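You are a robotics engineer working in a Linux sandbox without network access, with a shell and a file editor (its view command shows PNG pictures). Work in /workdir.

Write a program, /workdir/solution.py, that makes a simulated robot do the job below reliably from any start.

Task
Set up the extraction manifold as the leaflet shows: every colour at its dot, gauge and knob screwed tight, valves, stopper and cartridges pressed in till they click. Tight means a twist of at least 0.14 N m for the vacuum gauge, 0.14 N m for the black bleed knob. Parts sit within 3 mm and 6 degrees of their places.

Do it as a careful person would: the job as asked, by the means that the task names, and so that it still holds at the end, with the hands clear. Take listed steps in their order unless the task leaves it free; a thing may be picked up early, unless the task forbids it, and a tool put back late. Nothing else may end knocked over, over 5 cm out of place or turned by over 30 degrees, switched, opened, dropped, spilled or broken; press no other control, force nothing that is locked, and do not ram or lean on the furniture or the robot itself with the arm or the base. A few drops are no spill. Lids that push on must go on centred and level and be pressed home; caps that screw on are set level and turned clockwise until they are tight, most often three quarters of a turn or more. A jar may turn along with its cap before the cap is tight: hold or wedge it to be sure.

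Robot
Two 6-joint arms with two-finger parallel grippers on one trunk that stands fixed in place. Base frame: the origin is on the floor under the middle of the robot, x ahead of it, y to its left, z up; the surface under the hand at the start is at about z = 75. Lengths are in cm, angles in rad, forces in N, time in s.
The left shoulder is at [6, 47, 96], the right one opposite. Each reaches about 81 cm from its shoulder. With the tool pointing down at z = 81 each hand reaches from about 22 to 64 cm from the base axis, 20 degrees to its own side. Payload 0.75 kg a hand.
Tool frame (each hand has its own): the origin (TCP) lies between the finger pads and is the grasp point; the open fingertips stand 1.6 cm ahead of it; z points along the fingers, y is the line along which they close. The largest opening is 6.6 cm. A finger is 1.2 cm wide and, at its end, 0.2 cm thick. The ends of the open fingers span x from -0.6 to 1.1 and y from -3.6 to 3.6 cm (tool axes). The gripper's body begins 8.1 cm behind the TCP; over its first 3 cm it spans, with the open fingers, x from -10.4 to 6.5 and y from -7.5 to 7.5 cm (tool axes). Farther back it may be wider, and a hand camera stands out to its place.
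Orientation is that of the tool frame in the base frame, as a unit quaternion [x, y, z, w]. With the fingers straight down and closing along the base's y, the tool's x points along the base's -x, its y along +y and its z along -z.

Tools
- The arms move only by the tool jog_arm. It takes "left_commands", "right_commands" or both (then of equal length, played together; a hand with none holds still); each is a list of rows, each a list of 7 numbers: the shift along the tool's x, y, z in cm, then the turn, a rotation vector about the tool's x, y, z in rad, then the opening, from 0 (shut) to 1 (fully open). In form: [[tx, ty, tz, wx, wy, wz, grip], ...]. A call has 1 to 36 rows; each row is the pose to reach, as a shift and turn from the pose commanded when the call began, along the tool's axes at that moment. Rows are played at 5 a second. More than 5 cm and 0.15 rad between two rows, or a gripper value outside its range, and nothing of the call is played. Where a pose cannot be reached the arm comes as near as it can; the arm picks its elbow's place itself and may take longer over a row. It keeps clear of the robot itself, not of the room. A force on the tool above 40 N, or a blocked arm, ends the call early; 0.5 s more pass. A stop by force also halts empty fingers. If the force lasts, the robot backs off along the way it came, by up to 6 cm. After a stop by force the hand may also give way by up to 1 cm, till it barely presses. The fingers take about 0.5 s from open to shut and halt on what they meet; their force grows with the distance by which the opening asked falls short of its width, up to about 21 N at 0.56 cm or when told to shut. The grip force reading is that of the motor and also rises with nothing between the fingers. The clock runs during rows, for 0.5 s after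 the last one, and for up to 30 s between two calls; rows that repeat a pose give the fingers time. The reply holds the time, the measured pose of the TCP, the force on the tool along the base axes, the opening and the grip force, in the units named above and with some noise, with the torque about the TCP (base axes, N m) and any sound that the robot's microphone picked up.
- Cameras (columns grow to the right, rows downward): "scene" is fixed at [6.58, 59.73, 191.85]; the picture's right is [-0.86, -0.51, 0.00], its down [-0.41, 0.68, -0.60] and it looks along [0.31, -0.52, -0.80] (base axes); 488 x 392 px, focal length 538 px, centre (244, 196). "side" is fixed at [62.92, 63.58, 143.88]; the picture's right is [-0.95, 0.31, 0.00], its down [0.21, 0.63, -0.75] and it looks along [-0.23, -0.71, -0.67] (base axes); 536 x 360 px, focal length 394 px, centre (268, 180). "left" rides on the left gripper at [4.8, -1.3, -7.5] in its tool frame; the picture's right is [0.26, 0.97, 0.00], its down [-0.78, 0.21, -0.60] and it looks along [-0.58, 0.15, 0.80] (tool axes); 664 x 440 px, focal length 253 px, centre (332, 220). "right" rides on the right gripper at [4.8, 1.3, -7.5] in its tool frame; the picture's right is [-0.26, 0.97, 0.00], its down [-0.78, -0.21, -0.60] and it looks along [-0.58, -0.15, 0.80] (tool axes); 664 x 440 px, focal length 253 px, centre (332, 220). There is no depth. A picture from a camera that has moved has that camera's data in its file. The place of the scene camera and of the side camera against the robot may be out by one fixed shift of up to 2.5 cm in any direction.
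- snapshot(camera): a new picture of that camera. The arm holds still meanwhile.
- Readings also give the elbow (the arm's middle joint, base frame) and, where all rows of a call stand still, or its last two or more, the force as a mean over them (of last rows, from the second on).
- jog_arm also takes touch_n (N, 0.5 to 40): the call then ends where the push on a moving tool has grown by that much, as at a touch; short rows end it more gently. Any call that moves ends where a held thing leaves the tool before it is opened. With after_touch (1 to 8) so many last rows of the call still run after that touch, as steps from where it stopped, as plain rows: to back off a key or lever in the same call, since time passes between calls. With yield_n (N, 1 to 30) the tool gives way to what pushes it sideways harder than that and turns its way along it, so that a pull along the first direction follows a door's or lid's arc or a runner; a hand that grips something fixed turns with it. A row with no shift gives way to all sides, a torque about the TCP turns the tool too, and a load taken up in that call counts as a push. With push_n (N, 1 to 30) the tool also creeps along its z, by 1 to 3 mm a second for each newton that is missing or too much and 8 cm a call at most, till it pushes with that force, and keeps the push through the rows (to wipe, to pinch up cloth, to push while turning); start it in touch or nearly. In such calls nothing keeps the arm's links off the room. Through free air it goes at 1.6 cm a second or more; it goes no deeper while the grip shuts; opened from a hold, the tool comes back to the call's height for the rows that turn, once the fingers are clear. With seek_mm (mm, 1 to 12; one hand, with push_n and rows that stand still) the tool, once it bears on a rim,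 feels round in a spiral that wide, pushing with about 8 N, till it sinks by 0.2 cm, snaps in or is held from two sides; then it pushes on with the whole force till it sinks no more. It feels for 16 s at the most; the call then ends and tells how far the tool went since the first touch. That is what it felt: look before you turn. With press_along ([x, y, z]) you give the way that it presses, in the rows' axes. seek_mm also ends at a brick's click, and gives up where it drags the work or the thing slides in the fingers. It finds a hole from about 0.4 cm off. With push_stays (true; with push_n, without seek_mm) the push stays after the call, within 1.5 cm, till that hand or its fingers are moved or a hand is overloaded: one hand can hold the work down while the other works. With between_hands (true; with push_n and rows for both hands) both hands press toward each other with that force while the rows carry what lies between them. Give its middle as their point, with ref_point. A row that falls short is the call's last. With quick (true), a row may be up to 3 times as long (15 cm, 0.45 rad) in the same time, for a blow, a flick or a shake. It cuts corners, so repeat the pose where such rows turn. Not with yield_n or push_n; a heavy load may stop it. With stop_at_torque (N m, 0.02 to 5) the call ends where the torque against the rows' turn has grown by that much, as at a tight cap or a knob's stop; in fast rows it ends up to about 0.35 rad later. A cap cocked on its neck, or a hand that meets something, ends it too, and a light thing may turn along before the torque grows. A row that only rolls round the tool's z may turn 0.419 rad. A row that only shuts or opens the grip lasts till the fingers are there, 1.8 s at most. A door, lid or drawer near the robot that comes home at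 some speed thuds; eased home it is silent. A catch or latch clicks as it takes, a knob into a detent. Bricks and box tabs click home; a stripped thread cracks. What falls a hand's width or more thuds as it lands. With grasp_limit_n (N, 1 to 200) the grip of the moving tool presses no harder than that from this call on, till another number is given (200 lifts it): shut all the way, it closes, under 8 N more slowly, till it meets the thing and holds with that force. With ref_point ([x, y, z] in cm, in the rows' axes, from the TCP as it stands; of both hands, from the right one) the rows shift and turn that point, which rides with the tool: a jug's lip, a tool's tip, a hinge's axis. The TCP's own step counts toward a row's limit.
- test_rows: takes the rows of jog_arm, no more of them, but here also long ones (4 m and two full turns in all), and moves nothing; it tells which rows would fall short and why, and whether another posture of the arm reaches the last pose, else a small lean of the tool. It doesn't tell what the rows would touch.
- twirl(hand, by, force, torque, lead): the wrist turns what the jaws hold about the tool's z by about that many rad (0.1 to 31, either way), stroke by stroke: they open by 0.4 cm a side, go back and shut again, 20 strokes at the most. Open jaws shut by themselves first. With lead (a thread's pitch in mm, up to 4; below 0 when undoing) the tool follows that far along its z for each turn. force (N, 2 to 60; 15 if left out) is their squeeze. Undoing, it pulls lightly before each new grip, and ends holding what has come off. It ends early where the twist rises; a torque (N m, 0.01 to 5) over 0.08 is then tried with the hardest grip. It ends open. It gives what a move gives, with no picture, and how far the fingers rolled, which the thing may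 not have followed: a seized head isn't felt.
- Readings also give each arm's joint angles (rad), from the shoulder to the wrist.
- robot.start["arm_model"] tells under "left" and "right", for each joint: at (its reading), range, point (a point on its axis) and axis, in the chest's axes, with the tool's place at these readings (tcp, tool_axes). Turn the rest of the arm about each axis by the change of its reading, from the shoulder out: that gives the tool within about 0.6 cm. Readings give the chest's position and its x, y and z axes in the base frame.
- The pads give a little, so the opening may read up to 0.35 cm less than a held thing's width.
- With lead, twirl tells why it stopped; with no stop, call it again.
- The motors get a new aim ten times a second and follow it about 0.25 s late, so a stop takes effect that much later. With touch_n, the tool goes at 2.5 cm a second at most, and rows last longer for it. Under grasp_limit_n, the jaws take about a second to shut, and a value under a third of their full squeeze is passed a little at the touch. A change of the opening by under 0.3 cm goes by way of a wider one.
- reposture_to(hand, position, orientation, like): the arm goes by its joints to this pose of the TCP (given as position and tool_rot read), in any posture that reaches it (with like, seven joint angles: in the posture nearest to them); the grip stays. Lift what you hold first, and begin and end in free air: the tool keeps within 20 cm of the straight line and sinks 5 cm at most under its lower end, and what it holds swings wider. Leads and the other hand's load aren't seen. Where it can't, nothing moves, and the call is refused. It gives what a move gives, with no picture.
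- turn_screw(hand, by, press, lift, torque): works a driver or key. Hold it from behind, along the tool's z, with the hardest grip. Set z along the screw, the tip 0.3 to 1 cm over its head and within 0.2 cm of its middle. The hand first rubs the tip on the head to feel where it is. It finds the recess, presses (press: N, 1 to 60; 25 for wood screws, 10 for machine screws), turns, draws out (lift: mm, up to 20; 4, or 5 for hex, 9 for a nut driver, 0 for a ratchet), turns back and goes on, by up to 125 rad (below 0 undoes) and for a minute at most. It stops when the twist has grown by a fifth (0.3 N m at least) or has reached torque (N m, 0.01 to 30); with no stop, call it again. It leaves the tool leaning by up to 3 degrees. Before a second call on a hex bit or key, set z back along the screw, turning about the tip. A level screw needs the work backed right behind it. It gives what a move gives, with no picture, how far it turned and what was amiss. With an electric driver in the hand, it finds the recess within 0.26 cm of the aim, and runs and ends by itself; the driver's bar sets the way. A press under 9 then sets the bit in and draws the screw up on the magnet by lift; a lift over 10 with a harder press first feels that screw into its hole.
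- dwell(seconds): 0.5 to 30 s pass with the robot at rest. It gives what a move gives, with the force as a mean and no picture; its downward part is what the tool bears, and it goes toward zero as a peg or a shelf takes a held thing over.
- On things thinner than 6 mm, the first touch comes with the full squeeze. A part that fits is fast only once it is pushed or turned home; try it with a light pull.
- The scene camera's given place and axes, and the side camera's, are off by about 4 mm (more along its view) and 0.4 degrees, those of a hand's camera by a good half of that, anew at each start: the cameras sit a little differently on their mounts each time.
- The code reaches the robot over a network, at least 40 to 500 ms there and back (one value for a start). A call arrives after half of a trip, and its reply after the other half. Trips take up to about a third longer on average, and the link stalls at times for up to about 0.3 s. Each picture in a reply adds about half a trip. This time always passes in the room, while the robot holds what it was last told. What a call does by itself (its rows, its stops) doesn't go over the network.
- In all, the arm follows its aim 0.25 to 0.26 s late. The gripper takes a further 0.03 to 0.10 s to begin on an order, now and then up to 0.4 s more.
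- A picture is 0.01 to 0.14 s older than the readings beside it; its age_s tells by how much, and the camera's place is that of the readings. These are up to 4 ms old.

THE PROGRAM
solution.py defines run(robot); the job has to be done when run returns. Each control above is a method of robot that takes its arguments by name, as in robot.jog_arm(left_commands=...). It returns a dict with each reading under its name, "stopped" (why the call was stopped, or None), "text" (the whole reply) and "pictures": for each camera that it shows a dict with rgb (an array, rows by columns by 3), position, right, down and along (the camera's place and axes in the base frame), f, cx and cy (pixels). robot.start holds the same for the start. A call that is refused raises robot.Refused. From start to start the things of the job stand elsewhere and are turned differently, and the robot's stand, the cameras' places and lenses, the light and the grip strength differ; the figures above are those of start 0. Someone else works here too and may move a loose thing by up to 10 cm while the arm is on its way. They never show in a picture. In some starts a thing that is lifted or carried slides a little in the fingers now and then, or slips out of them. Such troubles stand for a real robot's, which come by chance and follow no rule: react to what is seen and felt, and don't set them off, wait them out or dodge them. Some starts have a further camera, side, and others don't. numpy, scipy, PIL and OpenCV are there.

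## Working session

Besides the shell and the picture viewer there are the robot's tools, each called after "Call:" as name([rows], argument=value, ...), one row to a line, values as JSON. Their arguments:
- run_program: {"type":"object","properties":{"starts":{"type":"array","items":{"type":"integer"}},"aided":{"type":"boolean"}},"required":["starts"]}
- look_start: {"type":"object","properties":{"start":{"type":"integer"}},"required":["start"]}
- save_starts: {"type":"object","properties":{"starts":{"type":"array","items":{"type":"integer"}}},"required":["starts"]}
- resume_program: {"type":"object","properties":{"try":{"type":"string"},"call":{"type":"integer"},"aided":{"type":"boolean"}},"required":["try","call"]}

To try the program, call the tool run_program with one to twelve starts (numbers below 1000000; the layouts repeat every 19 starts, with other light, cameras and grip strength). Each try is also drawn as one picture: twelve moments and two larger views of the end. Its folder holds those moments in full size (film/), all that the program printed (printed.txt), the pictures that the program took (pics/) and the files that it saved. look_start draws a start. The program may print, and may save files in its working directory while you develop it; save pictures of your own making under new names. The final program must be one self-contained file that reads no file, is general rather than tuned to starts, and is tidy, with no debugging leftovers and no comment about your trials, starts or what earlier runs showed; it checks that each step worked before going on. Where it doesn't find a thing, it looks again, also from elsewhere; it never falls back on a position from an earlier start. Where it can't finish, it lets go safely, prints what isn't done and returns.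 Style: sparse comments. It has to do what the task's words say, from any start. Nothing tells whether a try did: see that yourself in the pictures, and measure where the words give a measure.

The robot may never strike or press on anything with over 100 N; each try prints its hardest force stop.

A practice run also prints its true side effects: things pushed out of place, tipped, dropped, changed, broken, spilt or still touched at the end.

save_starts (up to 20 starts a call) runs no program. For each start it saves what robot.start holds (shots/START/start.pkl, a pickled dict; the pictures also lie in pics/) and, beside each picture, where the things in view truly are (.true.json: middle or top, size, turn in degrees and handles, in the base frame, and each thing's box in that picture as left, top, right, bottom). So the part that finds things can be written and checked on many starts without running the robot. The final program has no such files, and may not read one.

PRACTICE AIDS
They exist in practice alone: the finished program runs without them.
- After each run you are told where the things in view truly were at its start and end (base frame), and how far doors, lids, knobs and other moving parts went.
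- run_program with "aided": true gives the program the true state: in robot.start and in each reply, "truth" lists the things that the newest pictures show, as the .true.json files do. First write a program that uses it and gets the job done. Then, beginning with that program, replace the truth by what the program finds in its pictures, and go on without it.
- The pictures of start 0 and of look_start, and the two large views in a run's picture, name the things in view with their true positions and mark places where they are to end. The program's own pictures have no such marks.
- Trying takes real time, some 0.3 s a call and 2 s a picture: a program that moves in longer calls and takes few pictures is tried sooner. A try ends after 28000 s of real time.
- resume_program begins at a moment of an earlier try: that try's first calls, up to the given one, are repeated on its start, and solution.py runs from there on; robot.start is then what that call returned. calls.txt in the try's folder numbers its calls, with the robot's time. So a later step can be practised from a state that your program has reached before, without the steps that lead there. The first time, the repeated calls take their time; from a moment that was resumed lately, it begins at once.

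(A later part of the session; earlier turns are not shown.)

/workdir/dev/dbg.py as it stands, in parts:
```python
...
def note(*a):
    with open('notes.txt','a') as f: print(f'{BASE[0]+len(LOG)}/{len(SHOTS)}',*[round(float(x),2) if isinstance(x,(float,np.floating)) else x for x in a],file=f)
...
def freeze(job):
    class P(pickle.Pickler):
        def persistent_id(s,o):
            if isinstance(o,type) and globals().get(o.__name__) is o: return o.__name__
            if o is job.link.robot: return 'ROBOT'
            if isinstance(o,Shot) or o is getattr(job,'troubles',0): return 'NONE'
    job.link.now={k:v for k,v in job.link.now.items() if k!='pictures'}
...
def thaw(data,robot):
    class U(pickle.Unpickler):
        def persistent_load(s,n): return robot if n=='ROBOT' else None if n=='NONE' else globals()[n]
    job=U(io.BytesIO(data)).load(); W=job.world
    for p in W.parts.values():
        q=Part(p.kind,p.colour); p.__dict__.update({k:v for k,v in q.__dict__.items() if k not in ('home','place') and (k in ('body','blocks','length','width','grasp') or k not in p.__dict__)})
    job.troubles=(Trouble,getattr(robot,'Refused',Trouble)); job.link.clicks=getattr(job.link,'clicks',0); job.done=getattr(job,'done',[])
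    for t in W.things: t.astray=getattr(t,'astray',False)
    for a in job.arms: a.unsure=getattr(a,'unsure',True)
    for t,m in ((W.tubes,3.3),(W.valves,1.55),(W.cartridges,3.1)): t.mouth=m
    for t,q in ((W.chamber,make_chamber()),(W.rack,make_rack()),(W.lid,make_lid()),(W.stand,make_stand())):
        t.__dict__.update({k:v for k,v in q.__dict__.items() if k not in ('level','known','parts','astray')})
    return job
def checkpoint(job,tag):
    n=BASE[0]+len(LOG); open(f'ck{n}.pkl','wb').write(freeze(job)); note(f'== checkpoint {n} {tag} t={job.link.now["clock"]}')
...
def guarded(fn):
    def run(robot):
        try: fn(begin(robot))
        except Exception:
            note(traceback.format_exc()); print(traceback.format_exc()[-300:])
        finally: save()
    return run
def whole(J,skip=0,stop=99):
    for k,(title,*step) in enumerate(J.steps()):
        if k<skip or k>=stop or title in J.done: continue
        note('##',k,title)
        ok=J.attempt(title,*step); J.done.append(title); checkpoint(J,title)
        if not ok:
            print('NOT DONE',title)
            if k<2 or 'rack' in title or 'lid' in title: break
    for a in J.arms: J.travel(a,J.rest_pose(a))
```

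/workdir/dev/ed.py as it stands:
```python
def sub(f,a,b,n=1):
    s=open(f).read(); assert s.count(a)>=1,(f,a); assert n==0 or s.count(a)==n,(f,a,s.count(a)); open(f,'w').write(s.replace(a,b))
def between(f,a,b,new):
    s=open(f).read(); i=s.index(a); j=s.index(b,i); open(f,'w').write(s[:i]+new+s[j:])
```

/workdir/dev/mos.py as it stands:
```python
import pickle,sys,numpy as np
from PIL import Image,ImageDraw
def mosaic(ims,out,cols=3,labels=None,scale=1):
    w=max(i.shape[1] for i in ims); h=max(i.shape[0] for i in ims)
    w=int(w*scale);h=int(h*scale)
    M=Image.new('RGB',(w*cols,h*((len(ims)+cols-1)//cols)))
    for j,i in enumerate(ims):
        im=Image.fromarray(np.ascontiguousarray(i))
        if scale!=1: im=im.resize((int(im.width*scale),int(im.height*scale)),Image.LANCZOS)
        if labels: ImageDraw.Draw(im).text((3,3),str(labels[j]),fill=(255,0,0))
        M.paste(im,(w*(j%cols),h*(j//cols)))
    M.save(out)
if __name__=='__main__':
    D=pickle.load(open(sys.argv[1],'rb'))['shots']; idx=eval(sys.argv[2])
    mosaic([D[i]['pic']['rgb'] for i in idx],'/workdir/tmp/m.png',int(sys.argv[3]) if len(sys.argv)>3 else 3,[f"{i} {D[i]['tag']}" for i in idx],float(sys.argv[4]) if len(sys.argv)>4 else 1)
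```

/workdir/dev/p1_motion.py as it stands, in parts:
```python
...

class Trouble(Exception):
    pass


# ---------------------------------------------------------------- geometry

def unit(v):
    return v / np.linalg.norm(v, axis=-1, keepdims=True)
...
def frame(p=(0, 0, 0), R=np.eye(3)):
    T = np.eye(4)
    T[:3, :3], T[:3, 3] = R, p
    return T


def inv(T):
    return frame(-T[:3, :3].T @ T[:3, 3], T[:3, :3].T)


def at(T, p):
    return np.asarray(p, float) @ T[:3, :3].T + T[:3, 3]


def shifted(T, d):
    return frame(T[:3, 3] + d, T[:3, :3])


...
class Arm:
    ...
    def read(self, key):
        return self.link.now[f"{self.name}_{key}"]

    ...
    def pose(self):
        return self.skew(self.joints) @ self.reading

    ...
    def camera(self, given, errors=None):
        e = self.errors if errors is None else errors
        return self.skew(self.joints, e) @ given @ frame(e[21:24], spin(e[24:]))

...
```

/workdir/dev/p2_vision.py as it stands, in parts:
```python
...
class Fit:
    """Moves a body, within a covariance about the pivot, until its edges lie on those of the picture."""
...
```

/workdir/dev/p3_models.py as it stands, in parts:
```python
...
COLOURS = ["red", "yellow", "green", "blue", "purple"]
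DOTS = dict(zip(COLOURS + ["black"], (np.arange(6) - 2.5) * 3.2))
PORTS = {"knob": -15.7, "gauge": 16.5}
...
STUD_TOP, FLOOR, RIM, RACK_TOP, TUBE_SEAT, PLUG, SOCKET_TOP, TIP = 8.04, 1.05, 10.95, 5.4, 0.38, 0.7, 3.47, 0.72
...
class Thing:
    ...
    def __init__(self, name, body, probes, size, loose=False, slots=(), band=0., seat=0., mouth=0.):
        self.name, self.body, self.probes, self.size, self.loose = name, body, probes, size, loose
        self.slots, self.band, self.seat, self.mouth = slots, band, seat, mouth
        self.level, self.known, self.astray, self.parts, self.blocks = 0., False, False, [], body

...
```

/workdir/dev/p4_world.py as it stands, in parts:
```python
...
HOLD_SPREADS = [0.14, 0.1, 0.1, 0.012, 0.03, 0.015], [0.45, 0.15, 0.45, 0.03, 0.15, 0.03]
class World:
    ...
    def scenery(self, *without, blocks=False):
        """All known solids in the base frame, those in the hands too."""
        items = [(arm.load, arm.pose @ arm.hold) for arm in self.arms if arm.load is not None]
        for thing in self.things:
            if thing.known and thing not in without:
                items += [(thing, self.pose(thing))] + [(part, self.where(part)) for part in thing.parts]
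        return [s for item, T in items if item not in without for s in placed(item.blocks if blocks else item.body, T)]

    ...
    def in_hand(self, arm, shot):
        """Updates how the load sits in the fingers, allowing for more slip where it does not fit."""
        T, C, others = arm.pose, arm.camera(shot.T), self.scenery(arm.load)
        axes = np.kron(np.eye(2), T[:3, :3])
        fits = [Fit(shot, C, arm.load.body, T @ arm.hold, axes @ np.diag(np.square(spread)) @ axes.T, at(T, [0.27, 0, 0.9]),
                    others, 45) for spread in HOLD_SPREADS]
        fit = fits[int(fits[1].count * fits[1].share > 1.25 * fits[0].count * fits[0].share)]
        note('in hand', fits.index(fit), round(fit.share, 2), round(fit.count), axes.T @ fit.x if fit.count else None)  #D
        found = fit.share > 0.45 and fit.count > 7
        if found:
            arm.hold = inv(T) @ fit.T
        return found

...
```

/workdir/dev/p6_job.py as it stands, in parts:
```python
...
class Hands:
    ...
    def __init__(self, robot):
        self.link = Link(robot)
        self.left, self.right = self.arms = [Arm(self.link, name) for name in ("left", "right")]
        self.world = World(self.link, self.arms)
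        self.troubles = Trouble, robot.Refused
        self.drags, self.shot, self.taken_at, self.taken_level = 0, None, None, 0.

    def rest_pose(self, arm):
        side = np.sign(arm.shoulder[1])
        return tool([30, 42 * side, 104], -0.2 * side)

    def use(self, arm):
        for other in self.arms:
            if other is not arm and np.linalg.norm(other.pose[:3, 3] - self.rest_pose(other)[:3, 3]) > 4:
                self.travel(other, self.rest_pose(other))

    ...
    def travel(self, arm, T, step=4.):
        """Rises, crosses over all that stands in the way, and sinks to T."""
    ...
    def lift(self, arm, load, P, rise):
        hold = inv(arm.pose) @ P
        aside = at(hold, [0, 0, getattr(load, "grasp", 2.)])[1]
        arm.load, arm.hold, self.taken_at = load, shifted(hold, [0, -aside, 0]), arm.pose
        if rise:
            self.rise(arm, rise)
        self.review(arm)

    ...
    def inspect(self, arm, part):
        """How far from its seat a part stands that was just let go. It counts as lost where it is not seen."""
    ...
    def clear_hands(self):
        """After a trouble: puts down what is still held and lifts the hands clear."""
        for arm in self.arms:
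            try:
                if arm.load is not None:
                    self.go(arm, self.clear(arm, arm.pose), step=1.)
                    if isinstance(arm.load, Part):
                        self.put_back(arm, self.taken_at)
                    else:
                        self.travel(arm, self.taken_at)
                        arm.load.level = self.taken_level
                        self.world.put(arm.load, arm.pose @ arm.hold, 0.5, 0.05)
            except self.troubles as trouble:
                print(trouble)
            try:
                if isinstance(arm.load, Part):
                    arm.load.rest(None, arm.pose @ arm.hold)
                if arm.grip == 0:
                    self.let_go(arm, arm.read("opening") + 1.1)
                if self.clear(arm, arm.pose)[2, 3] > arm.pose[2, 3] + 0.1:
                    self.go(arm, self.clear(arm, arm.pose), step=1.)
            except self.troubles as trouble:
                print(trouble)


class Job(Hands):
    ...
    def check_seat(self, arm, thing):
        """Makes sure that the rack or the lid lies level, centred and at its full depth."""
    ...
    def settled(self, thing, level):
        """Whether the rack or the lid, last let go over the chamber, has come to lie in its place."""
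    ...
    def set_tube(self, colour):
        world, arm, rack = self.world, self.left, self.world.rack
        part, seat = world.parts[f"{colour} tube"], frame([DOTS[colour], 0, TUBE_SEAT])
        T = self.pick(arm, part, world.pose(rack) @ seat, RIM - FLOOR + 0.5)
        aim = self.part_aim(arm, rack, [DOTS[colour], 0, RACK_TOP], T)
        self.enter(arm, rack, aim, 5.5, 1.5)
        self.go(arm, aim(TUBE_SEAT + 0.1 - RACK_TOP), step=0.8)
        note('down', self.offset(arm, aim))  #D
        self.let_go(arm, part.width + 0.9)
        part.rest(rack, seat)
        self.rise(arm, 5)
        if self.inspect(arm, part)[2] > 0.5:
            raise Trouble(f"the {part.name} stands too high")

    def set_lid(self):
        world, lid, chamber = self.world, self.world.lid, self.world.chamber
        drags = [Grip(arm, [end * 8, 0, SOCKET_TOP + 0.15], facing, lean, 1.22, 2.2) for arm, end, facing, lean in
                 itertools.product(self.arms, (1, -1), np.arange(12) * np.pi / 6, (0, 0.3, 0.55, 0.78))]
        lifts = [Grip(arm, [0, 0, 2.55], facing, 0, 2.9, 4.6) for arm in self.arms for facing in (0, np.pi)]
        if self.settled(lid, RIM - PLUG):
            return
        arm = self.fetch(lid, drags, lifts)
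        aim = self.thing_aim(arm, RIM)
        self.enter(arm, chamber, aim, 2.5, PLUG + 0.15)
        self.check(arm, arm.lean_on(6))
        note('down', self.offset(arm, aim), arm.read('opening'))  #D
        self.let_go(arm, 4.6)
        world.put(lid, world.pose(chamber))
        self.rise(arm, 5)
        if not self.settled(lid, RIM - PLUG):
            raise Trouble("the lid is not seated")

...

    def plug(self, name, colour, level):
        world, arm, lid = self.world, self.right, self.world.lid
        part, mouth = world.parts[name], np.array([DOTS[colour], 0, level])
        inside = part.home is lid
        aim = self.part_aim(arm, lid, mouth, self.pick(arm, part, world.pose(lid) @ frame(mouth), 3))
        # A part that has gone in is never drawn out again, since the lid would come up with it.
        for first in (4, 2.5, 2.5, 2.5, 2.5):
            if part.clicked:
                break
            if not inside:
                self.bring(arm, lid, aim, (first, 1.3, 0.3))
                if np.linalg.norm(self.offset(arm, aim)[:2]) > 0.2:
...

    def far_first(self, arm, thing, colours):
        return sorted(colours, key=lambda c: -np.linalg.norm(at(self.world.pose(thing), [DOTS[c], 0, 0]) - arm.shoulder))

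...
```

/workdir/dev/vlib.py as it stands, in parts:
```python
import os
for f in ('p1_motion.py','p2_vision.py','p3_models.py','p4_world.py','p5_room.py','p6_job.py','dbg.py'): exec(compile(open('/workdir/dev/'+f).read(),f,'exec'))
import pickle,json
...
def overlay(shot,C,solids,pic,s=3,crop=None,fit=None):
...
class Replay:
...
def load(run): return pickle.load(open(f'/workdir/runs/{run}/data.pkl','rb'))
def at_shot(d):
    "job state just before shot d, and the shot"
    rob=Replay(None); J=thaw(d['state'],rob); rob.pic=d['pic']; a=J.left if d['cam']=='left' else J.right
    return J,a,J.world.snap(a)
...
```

```bash
cd /workdir/dev; python - <<'E'
from ed import *
sub('p6_job.py','getattr(load, "grasp", 2.)','load.grasp')
sub('p3_models.py','self.slots, self.band, self.seat, self.mouth = slots, band, seat, mouth','self.slots, self.band, self.seat, self.mouth, self.grasp = slots, band, seat, mouth, 2.')
E
grep -l "left the tool" ../runs/*/notes.txt | while read f; do echo $f; grep -B3 "left the tool" $f | grep -v TROUBLE | head -4 | cut -c1-150; done; ls ../runs | wc -l; echo; grep "in hand 1" ../runs/02[57]*/notes.txt | sed 's/[][]/ /g' | awk '{if (($7*$7+$9*$9>0.09 || $11*$11>0.01) && $5>0.5) print}' | cut -c9-110 | head -40
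```

```text
../runs/016_start0/notes.txt
409/28 look right []
409/28 hold 0.67 191 [-0.03  0.03 -0.02  0.01  0.    0.  ] 2.76
409/28 == checkpoint 409 lid held t=627.1
410/28 >> jog_arm stopped in row 5 (right hand): the held thing left the tool; the commanded pose is now the measured one
../runs/024_start2/notes.txt
282/70 in hand 0 0.71 174 [ 0.    0.03  0.03 -0.01 -0.    0.  ]
283/70 == checkpoint 283 dropped rack t=453.4
284/70 >> jog_arm stopped in row 1 (right hand): the held thing left the tool; the commanded pose is now the measured one
../runs/025_start109/notes.txt
155/39 close 4.2 4.0 24.2
157/40 look left []
157/40 in hand 1 0.34 6 [-0.77 -0.02 -0.73 -0.    0.03  0.  ]
158/40 >> jog_arm stopped in row 1 (left hand): the held thing left the tool; the commanded pose is now the measured one
../runs/025_start113/notes.txt
367/107 look left ['lid+'] [63.67 14.81 -1.54]
368/107 at [-0.34  0.22 -0.19]
369/107 close 1.22 1.13 31.2
370/107 >> jog_arm stopped in row 14 (left hand): the held thing left the tool; the commanded pose is now the measured one
64

025_start106/notes.txt:326/86 in hand 1 0.7 20  -0.11  0.    0.28  0.   -0.01 -0.   
025_start108/notes.txt:335/91 in hand 1 0.65 19  -0.13  0.04  0.36  0.01  0.01  0.   
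025_start109/notes.txt:78/28 in hand 1 1.0 27  -0.   -0.01  0.69  0.    0.02  0.   
025_start109/notes.txt:253/71 in hand 1 0.88 25  -0.08 -0.04  0.3   0.    0.02 -0.   
025_start110/notes.txt:318/85 in hand 1 0.74 19  -0.17 -0.01  0.25  0.    0.01 -0.   
025_start110/notes.txt:480/133 in hand 1 0.73 22   0.17 -0.02 -0.46 -0.   -0.05  0.   
025_start112/notes.txt:549/148 in hand 1 0.9 57   0.15  0.01 -0.32  0.   -0.04 -0.   
025_start112/notes.txt:622/167 in hand 1 0.85 52   0.06  0.1  -0.38  0.01 -0.01 -0.   
025_start117/notes.txt:268/69 in hand 1 0.78 23   0.17 -0.06  0.06 -0.02 -0.14  0.   
025_start117/notes.txt:270/70 in hand 1 0.92 27  -0.23  0.05  0.11  0.02  0.17 -0.   
025_start117/notes.txt:330/88 in hand 1 0.72 18  -0.18  0.01  0.33  0.01  0.   -0.   
025_start117/notes.txt:445/123 in hand 1 0.69 24   0.18  0.   -0.32 -0.01 -0.04  0.   
025_start117/notes.txt:465/129 in hand 1 0.52 20  -0.19 -0.06  0.38 -0.01  0.03  0.   
027_start106/notes.txt:154/40 in hand 1 0.89 32   0.05  0.05  0.37 -0.   -0.   -0.   
027_start106/notes.txt:160/41 in hand 1 0.92 33  -0.11 -0.08 -0.31 -0.   -0.04  0.   
027_start106/notes.txt:333/87 in hand 1 0.71 18  -0.18 -0.01  0.26 -0.    0.    0.   
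027_start106/notes.txt:393/104 in hand 1 0.69 88  -0.08 -0.   -0.4  -0.01 -0.01  0.   
027_start106/notes.txt:397/106 in hand 1 0.71 92   0.13  0.16  0.41 -0.01  0.01 -0.   
027_start115/notes.txt:289/73 in hand 1 0.93 28   0.2  -0.11  0.35  0.    0.02  0.   
027_start115/notes.txt:309/79 in hand 1 0.76 20   0.18 -0.07 -0.04  0.01 -0.14 -0.   
027_start115/notes.txt:481/130 in hand 1 0.84 33   0.12 -0.02  0.31 -0.01 -0.    0.   
027_start116/notes.txt:238/77 in hand 1 0.89 16  -0.35 -0.21  0.03 -0.01  0.09  0.   
027_start118/notes.txt:319/83 in hand 1 0.79 21   0.09 -0.04 -0.08 -0.   -0.14  0.   
027_start118/notes.txt:321/84 in hand 1 0.75 18   0.07  0.01 -0.13 -0.01  0.11  0.   
027_start119/notes.txt:667/180 in hand 1 0.86 58  -0.25 -0.05  0.48 -0.    0.06  0.   
027_start120/notes.txt:648/177 in hand 1 0.91 55  -0.25 -0.1   0.56 -0.03  0.04  0.   
027_start120/notes.txt:650/178 in hand 1 0.78 49   0.42  0.12 -0.54  0.01 -0.04 -0.   
```

```bash
cd /workdir/dev; cat > t23.py <<'E'
from vlib import *
import sys
ims=[]
for run,i in eval(sys.argv[1]):
    D=load(run)['shots']
    J,a,shot=at_shot(D[i]); W=J.world
    T, C, others = a.pose, a.camera(shot.T), W.scenery(a.load)
    axes = np.kron(np.eye(2), T[:3, :3])
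    for spread in HOLD_SPREADS:
        fit=Fit(shot, C, a.load.body, T @ a.hold, axes @ np.diag(np.square(spread)) @ axes.T, at(T, [0.27, 0, 0.9]), others, 45)
        print(run,i,a.load.name,round(fit.share,2),round(fit.count),axes.T@fit.x, at(a.hold,[0,0,a.load.grasp]),a.hold[:3,2])
        ims.append(overlay(shot,C,None,D[i]['pic'],3,(370,370),fit))
mosaic(ims,'/workdir/tmp/m.png',4)
E
python t23.py "[('027_start120',176),('027_start120',177),('027_start119',179),('027_start118',82),('027_start118',83),('027_start115',72)]"
```

```text
027_start120 176 blue cartridge 0.75 47 [-0.01 -0.05  0.02 -0.01  0.    0.  ] [ 0.08 -0.02  0.69] [ 0.01  0.   -1.  ]
027_start120 176 blue cartridge 0.91 55 [-0.25 -0.1   0.56 -0.03  0.04  0.  ] [ 0.08 -0.02  0.69] [ 0.01  0.   -1.  ]
027_start120 177 blue cartridge 0.73 44 [ 0.13  0.04  0.03  0.    0.   -0.  ] [-0.17 -0.13  1.26] [-0.03 -0.02 -1.  ]
027_start120 177 blue cartridge 0.78 50 [ 0.42  0.12 -0.55  0.01 -0.04 -0.  ] [-0.17 -0.13  1.26] [-0.03 -0.02 -1.  ]
027_start119 179 red cartridge 0.74 50 [-0.04 -0.01 -0.02  0.    0.02 -0.  ] [ 0.28 -0.09  0.96] [-0.13  0.   -0.99]
027_start119 179 red cartridge 0.86 58 [-0.25 -0.05  0.48 -0.    0.06  0.  ] [ 0.28 -0.09  0.96] [-0.13  0.   -0.99]
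027_start118 82 yellow tube 0.66 17 [ 0.03  0.    0.02 -0.01 -0.01  0.  ] [ 0.16 -0.04  0.93] [-0.15 -0.   -0.99]
027_start118 82 yellow tube 0.79 20 [ 0.09 -0.03 -0.07 -0.   -0.14  0.  ] [ 0.16 -0.04  0.93] [-0.15 -0.   -0.99]
027_start118 83 yellow tube 0.64 15 [-0.04  0.02 -0.02 -0.    0.    0.  ] [ 0.25 -0.08  0.83] [-0.01 -0.   -1.  ]
027_start118 83 yellow tube 0.75 18 [ 0.08  0.01 -0.14 -0.01  0.11  0.  ] [ 0.25 -0.08  0.83] [-0.01 -0.   -1.  ]
027_start115 72 red tube 0.68 20 [ 0.28 -0.11  0.15  0.    0.01 -0.  ] [0.02 0.09 0.7 ] [-0.28  0.   -0.96]
027_start115 72 red tube 0.93 28 [ 0.21 -0.11  0.34  0.    0.02  0.  ] [0.02 0.09 0.7 ] [-0.28  0.   -0.96]
```

View /workdir/tmp/m.png

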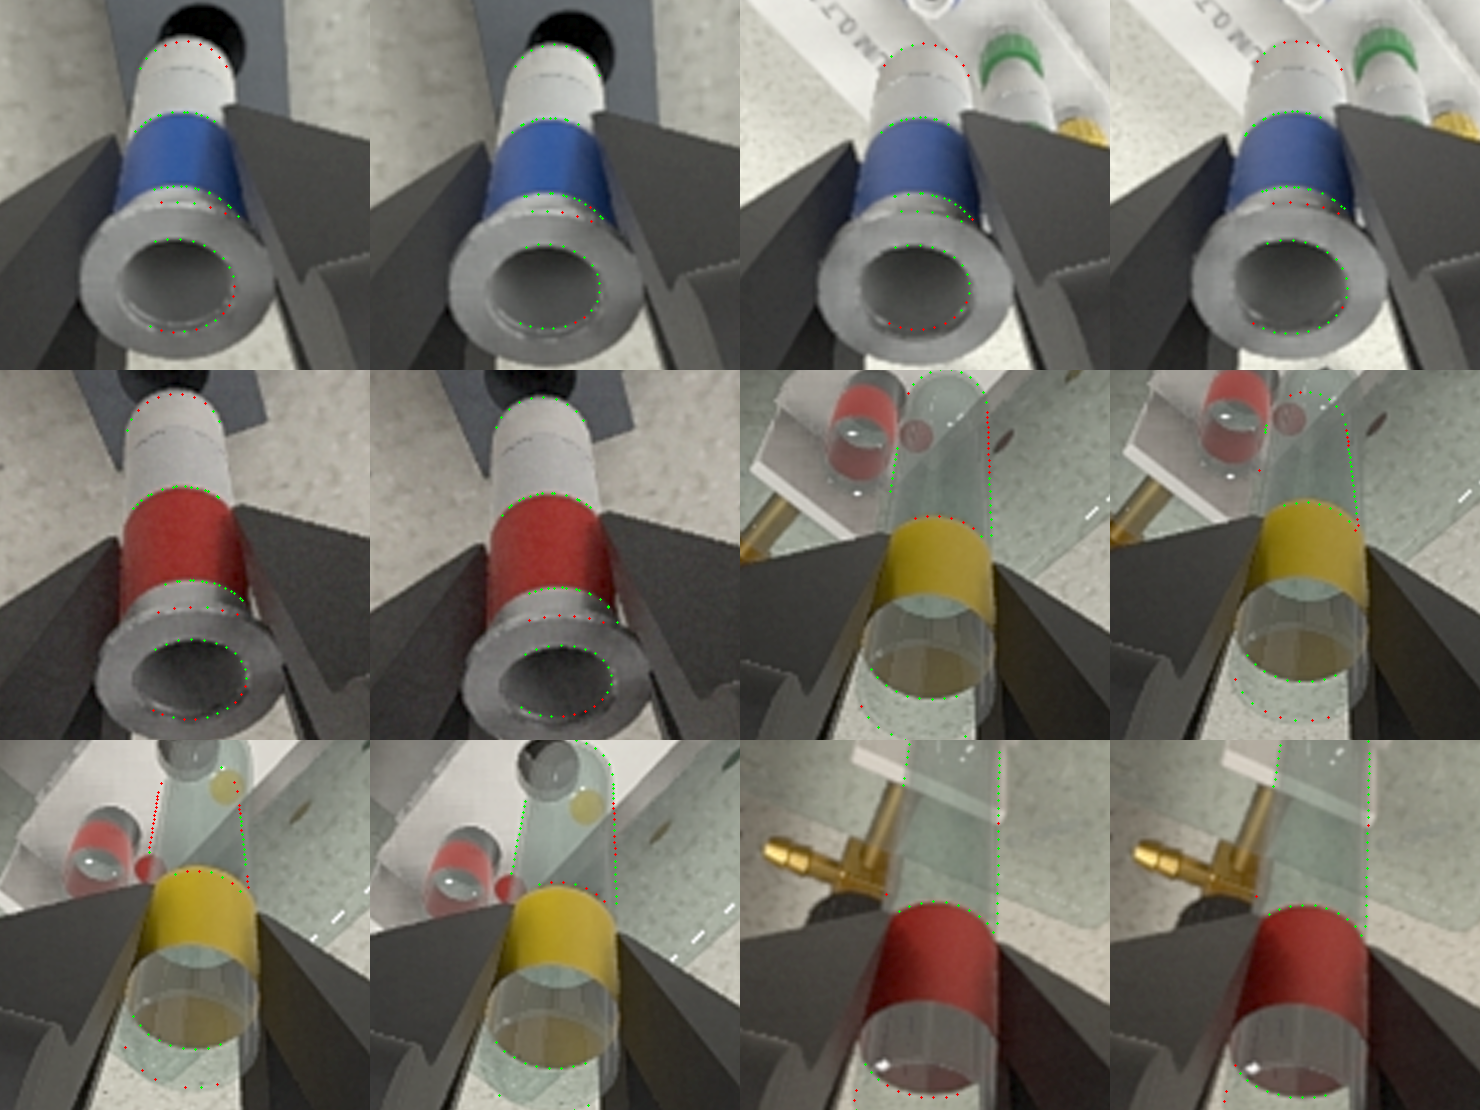

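```bash
cd /workdir/dev; cat > t24.py <<'E'
from vlib import *
import glob,sys,collections
# first in-hand pictures: wide fit relative to the hold known from the grasp
cache='/workdir/tmp/inhand.pkl'
import os
if not os.path.exists(cache):
    S=[]
    for run in sorted(glob.glob('../runs/027*')):
        D=load(run[8:])['shots']; last=None; n=0
        for d in D:
            J=thaw(d['state'],Replay(None)); a=getattr(J,d['cam'])
            if isinstance(a.load,Part):
                if last!=a.load.name: hold=shifted(a.hold,[0,-at(a.hold,[0,0,a.load.grasp])[1],0]); n=0
                last=a.load.name; n+=1
                if n in(1,3): S.append((a.load.kind,hold,d))
    pickle.dump(S,open(cache,'wb'))
S=pickle.load(open(cache,'rb'))
R=collections.defaultdict(list)
for kind,hold,d in S:
    if kind not in sys.argv[1].split(','): continue
    J,a,shot=at_shot(d); W=J.world
    T, C, others = a.pose, a.camera(shot.T), W.scenery(a.load)
    axes = np.kron(np.eye(2), T[:3, :3]); row=[]
    for spread in HOLD_SPREADS:
        fit=Fit(shot, C, a.load.body, T @ hold, axes @ np.diag(np.square(spread)) @ axes.T, at(T, [0.27, 0, 0.9]), others, 45)
        if fit.count>7: row.append(np.r_[fit.share,fit.count,axes.T@fit.x,(inv(T)@fit.T)[:3,3]-hold[:3,3]])
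    if len(row)==2: R[kind].append(row)
for kind,r in R.items():
    r=np.array(r)
    for h in (0,1): print(kind,h,len(r),'med',np.median(r[:,h],0),'sd',r[:,h,2:].std(0))
    q=r[:,1,0]*r[:,1,1]/(r[:,0,0]*r[:,0,1]); print('  ratio',np.percentile(q,[50,80,90,95,100]),'tight share',np.percentile(r[:,0,0],[0,5,20]))
E
python t24.py knob,gauge,tube,valve,stopper,cartridge
```

```text
knob 0 24 med [ 0.96 21.27 -0.01  0.   -0.01 -0.   -0.   -0.   -0.01  0.   -0.01] sd [0.04 0.06 0.05 0.   0.   0.   0.04 0.06 0.05]
knob 1 24 med [ 0.94 21.28 -0.01  0.01 -0.03 -0.   -0.   -0.   -0.02  0.01 -0.02] sd [0.05 0.06 0.08 0.   0.02 0.   0.06 0.06 0.07]
  ratio [1.   1.   1.05 1.08 1.13] tight share [0.73 0.78 0.87]
gauge 0 24 med [ 0.88 29.38 -0.01  0.03  0.04  0.    0.01 -0.    0.02  0.03  0.05] sd [0.06 0.05 0.05 0.   0.01 0.   0.06 0.05 0.05]
gauge 1 24 med [ 0.89 29.57 -0.01  0.04  0.06  0.    0.01 -0.    0.03  0.03  0.06] sd [0.04 0.05 0.1  0.   0.01 0.   0.05 0.05 0.1 ]
  ratio [1.   1.02 1.03 1.46 2.28] tight share [0.63 0.74 0.82]
tube 0 114 med [ 0.89 21.83 -0.02  0.    0.01  0.    0.    0.   -0.02  0.01  0.01] sd [0.07 0.04 0.04 0.   0.01 0.   0.08 0.05 0.05]
tube 1 114 med [ 0.9  22.25 -0.04  0.    0.03  0.    0.01  0.    0.01  0.01  0.02] sd [0.08 0.04 0.09 0.01 0.02 0.   0.11 0.06 0.09]
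  ratio [1.01 1.09 1.26 1.38 2.63] tight share [0.53 0.67 0.79]
valve 0 120 med [ 0.74 27.05 -0.01 -0.03  0.   -0.   -0.    0.   -0.02 -0.03  0.  ] sd [0.06 0.07 0.03 0.   0.01 0.   0.06 0.07 0.03]
valve 1 120 med [ 0.76 27.57 -0.01 -0.04  0.01 -0.   -0.01  0.   -0.02 -0.03  0.01] sd [0.06 0.07 0.11 0.01 0.02 0.   0.07 0.07 0.11]
  ratio [1.02 1.14 1.21 1.24 1.96] tight share [0.52 0.58 0.66]
stopper 0 17 med [ 0.93 13.   -0.   -0.01 -0.   -0.   -0.    0.   -0.01 -0.01 -0.  ] sd [0.07 0.06 0.03 0.   0.   0.   0.07 0.06 0.03]
stopper 1 17 med [ 0.92 12.89 -0.   -0.   -0.02 -0.   -0.01  0.   -0.03 -0.   -0.02] sd [0.08 0.06 0.06 0.   0.01 0.   0.08 0.06 0.06]
  ratio [1.   1.01 1.04 1.09 1.14] tight share [0.78 0.8  0.89]
cartridge 0 120 med [ 0.8  50.98  0.01 -0.02 -0.01 -0.    0.01  0.    0.06 -0.01 -0.01] sd [0.07 0.06 0.04 0.   0.01 0.   0.07 0.06 0.04]
cartridge 1 120 med [ 0.81 51.6   0.02 -0.02 -0.04 -0.    0.01  0.    0.06 -0.02 -0.05] sd [0.09 0.06 0.15 0.01 0.01 0.   0.08 0.07 0.14]
  ratio [1.   1.11 1.17 1.26 1.6 ] tight share [0.58 0.69 0.74]
```

```bash
cd /workdir/dev; python - <<'E'
from ed import *
sub('p4_world.py','> 1.25 * fits[0].count','> 1.4 * fits[0].count')
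sub('p1_motion.py','''class Trouble(Exception):
    pass
''','''class Trouble(Exception):
    """Something went wrong that another attempt may mend."""


class Impasse(Trouble):
    """Another attempt is of no use."""
''')
f='p6_job.py'
sub(f,"        self.troubles = Trouble, robot.Refused\n","")
sub(f,"except self.troubles as trouble:\n                print(trouble)","except Exception as trouble:\n                print(f\"clearing the {arm.name} hand: {trouble}\")\n                note('TROUBLE', traceback.format_exc()[-400:])  #D",2)
sub(f,'''        part, seat = world.parts[f"{colour} tube"], frame([DOTS[colour], 0, TUBE_SEAT])
''','''        if not rack.level:
            raise Impasse("the rack is not in the chamber")
        part, seat = world.parts[f"{colour} tube"], frame([DOTS[colour], 0, TUBE_SEAT])
''')
sub(f,'''        if self.settled(lid, RIM - PLUG):
            return
''','''        if not world.rack.level:
            raise Impasse("the rack is not in the chamber")
        if self.settled(lid, RIM - PLUG):
            return
''')
between(f,'    def plug(self','        inside = part.home is lid','''    def plug(self, part):
        world, arm, lid = self.world, self.right, self.world.lid
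        name, mouth = part.name, np.array([DOTS[part.colour or "black"], 0, SOCKET_TOP])
        if not lid.level:
            raise Impasse("the lid is not on the chamber")
        if part.kind == "cartridge":
            valve = world.parts[f"{part.colour} valve"]
            if valve.home is not lid:
                raise Impasse(f"the {valve.name} is missing")
            mouth[2] += valve.length - TIP
''')
s=open(f).read(); i=s.index('    def far_first(self')
s=s[:i]+'''    def look_over(self):
        """Makes sure that the last parts have left the lid and the cartridges as they were."""
        world, arm, lid = self.world, self.right, self.world.lid
        if not lid.level or not self.check_seat(arm, lid):
            raise Impasse("the lid is not seated")
        for part in [part for part in lid.parts if part.kind == "cartridge"]:
            part.place = frame([DOTS[part.colour], 0, part.place[2, 3]])
            if np.linalg.norm(self.inspect(arm, part)[:2]) > 0.27:
                self.plug(part)

    def far_first(self, arm, colours):
        T = self.world.pose(self.world.chamber)
        return sorted(colours, key=lambda colour: -np.linalg.norm(at(T, [DOTS[colour], 0, 0]) - arm.shoulder))

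    def steps(self):
        parts = self.world.parts
        yield "finding the knob", self.find_knob
        for name in PORTS:
            yield f"screwing the {name} on", self.screw, name
        yield "setting the rack in", self.set_rack
        for colour in self.far_first(self.left, COLOURS):
            yield f"setting the {colour} tube in", self.set_tube, colour
        yield "setting the lid on", self.set_lid
        names = ["stopper" if colour == "black" else f"{colour} valve" for colour in self.far_first(self.right, DOTS)]
        for name in names + [f"{colour} cartridge" for colour in self.far_first(self.right, COLOURS)]:
            yield f"pressing the {name} in", self.plug, parts[name]
        yield "checking the manifold", self.look_over

    def attempt(self, title, step, *arguments):
        for _ in range(5):
            try:
                step(*arguments)
                return True
            except Exception as trouble:
                print(f"{title}: {trouble}")
                note('TROUBLE', title, trouble, '' if isinstance(trouble, Trouble) else traceback.format_exc())  #D
                self.clear_hands()
                if isinstance(trouble, Impasse):
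                    break
        return False

    def withdraw(self):
        for arm in self.arms:
            self.travel(arm, self.rest_pose(arm))
'''
open(f,'w').write(s)
open('p7_run.py','w').write('''

def run(robot):
    job = Job(robot)
    if job.attempt("finding the things", job.survey):
        undone = [title for title, *step in job.steps() if not job.attempt(title, *step)]
    else:
        undone = ["the whole job"]
    job.attempt("drawing the hands back", job.withdraw)
    print("Not done: " + "; ".join(undone) if undone else "The manifold is set up.")
''')
s=open('dbg.py').read(); i=s.index('def whole(')
s=s[:i]+'''def whole(J,skip=0,stop=99):
    import itertools
    for k,(title,*step) in enumerate(itertools.chain([('finding the things',J.survey)],J.steps())):
        if k>=stop: break
        if k<skip or title in J.done or re.sub(r'screwing the (\\w+) on',r'screwing on the \\1',title) in J.done: continue
        note('##',k,title)
        ok=J.attempt(title,*step); J.done.append(title); checkpoint(J,title)
        if not ok:
            print('NOT DONE',title)
            if k<1: break
    J.withdraw()
'''
s=s.replace("isinstance(o,Shot) or o is getattr(job,'troubles',0)","isinstance(o,Shot)").replace("job.troubles=(Trouble,getattr(robot,'Refused',Trouble)); ","")
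open('dbg.py','w').write(s)
E
cat > mkfinal.sh <<'E'
#!/bin/bash
cd /workdir/dev
cat p1_motion.py p2_vision.py p3_models.py p4_world.py p5_room.py p6_job.py p7_run.py | grep -v '#D$' > ../solution.py
python -m py_compile ../solution.py && python -m pyflakes ../solution.py 2>/dev/null; grep -nE "note\(|checkpoint|TRUTH" ../solution.py; wc -l ../solution.py
E
chmod +x mkfinal.sh; ./mkfinal.sh; sed -n '/def recover/,/def clear_hands/p' p6_job.py
```

```text
1493:            note('lost', part.name, part.place[:3, 3], TRUTH.get(next((n for n in TRUTH if all(w in n for w in part.name.split())), '')))
1861 ../solution.py
    def recover(self, part):
        if not getattr(part, 'sought', 0):
            part.sought = 1
            p = np.r_[part.place[:2, 3], self.world.bench + 2]
            arm = self.nearer_arm(p)
            for turn, distance in ((0, 30), (0.8, 38), (-0.8, 38)):
                self.look_at(arm, p, arm.bearing(p) + turn, distance)
            note('lost', part.name, part.place[:3, 3], TRUTH.get(next((n for n in TRUTH if all(w in n for w in part.name.split())), '')))
        raise Trouble(f"the {part.name} is lost")

    def clear_hands(self):
```

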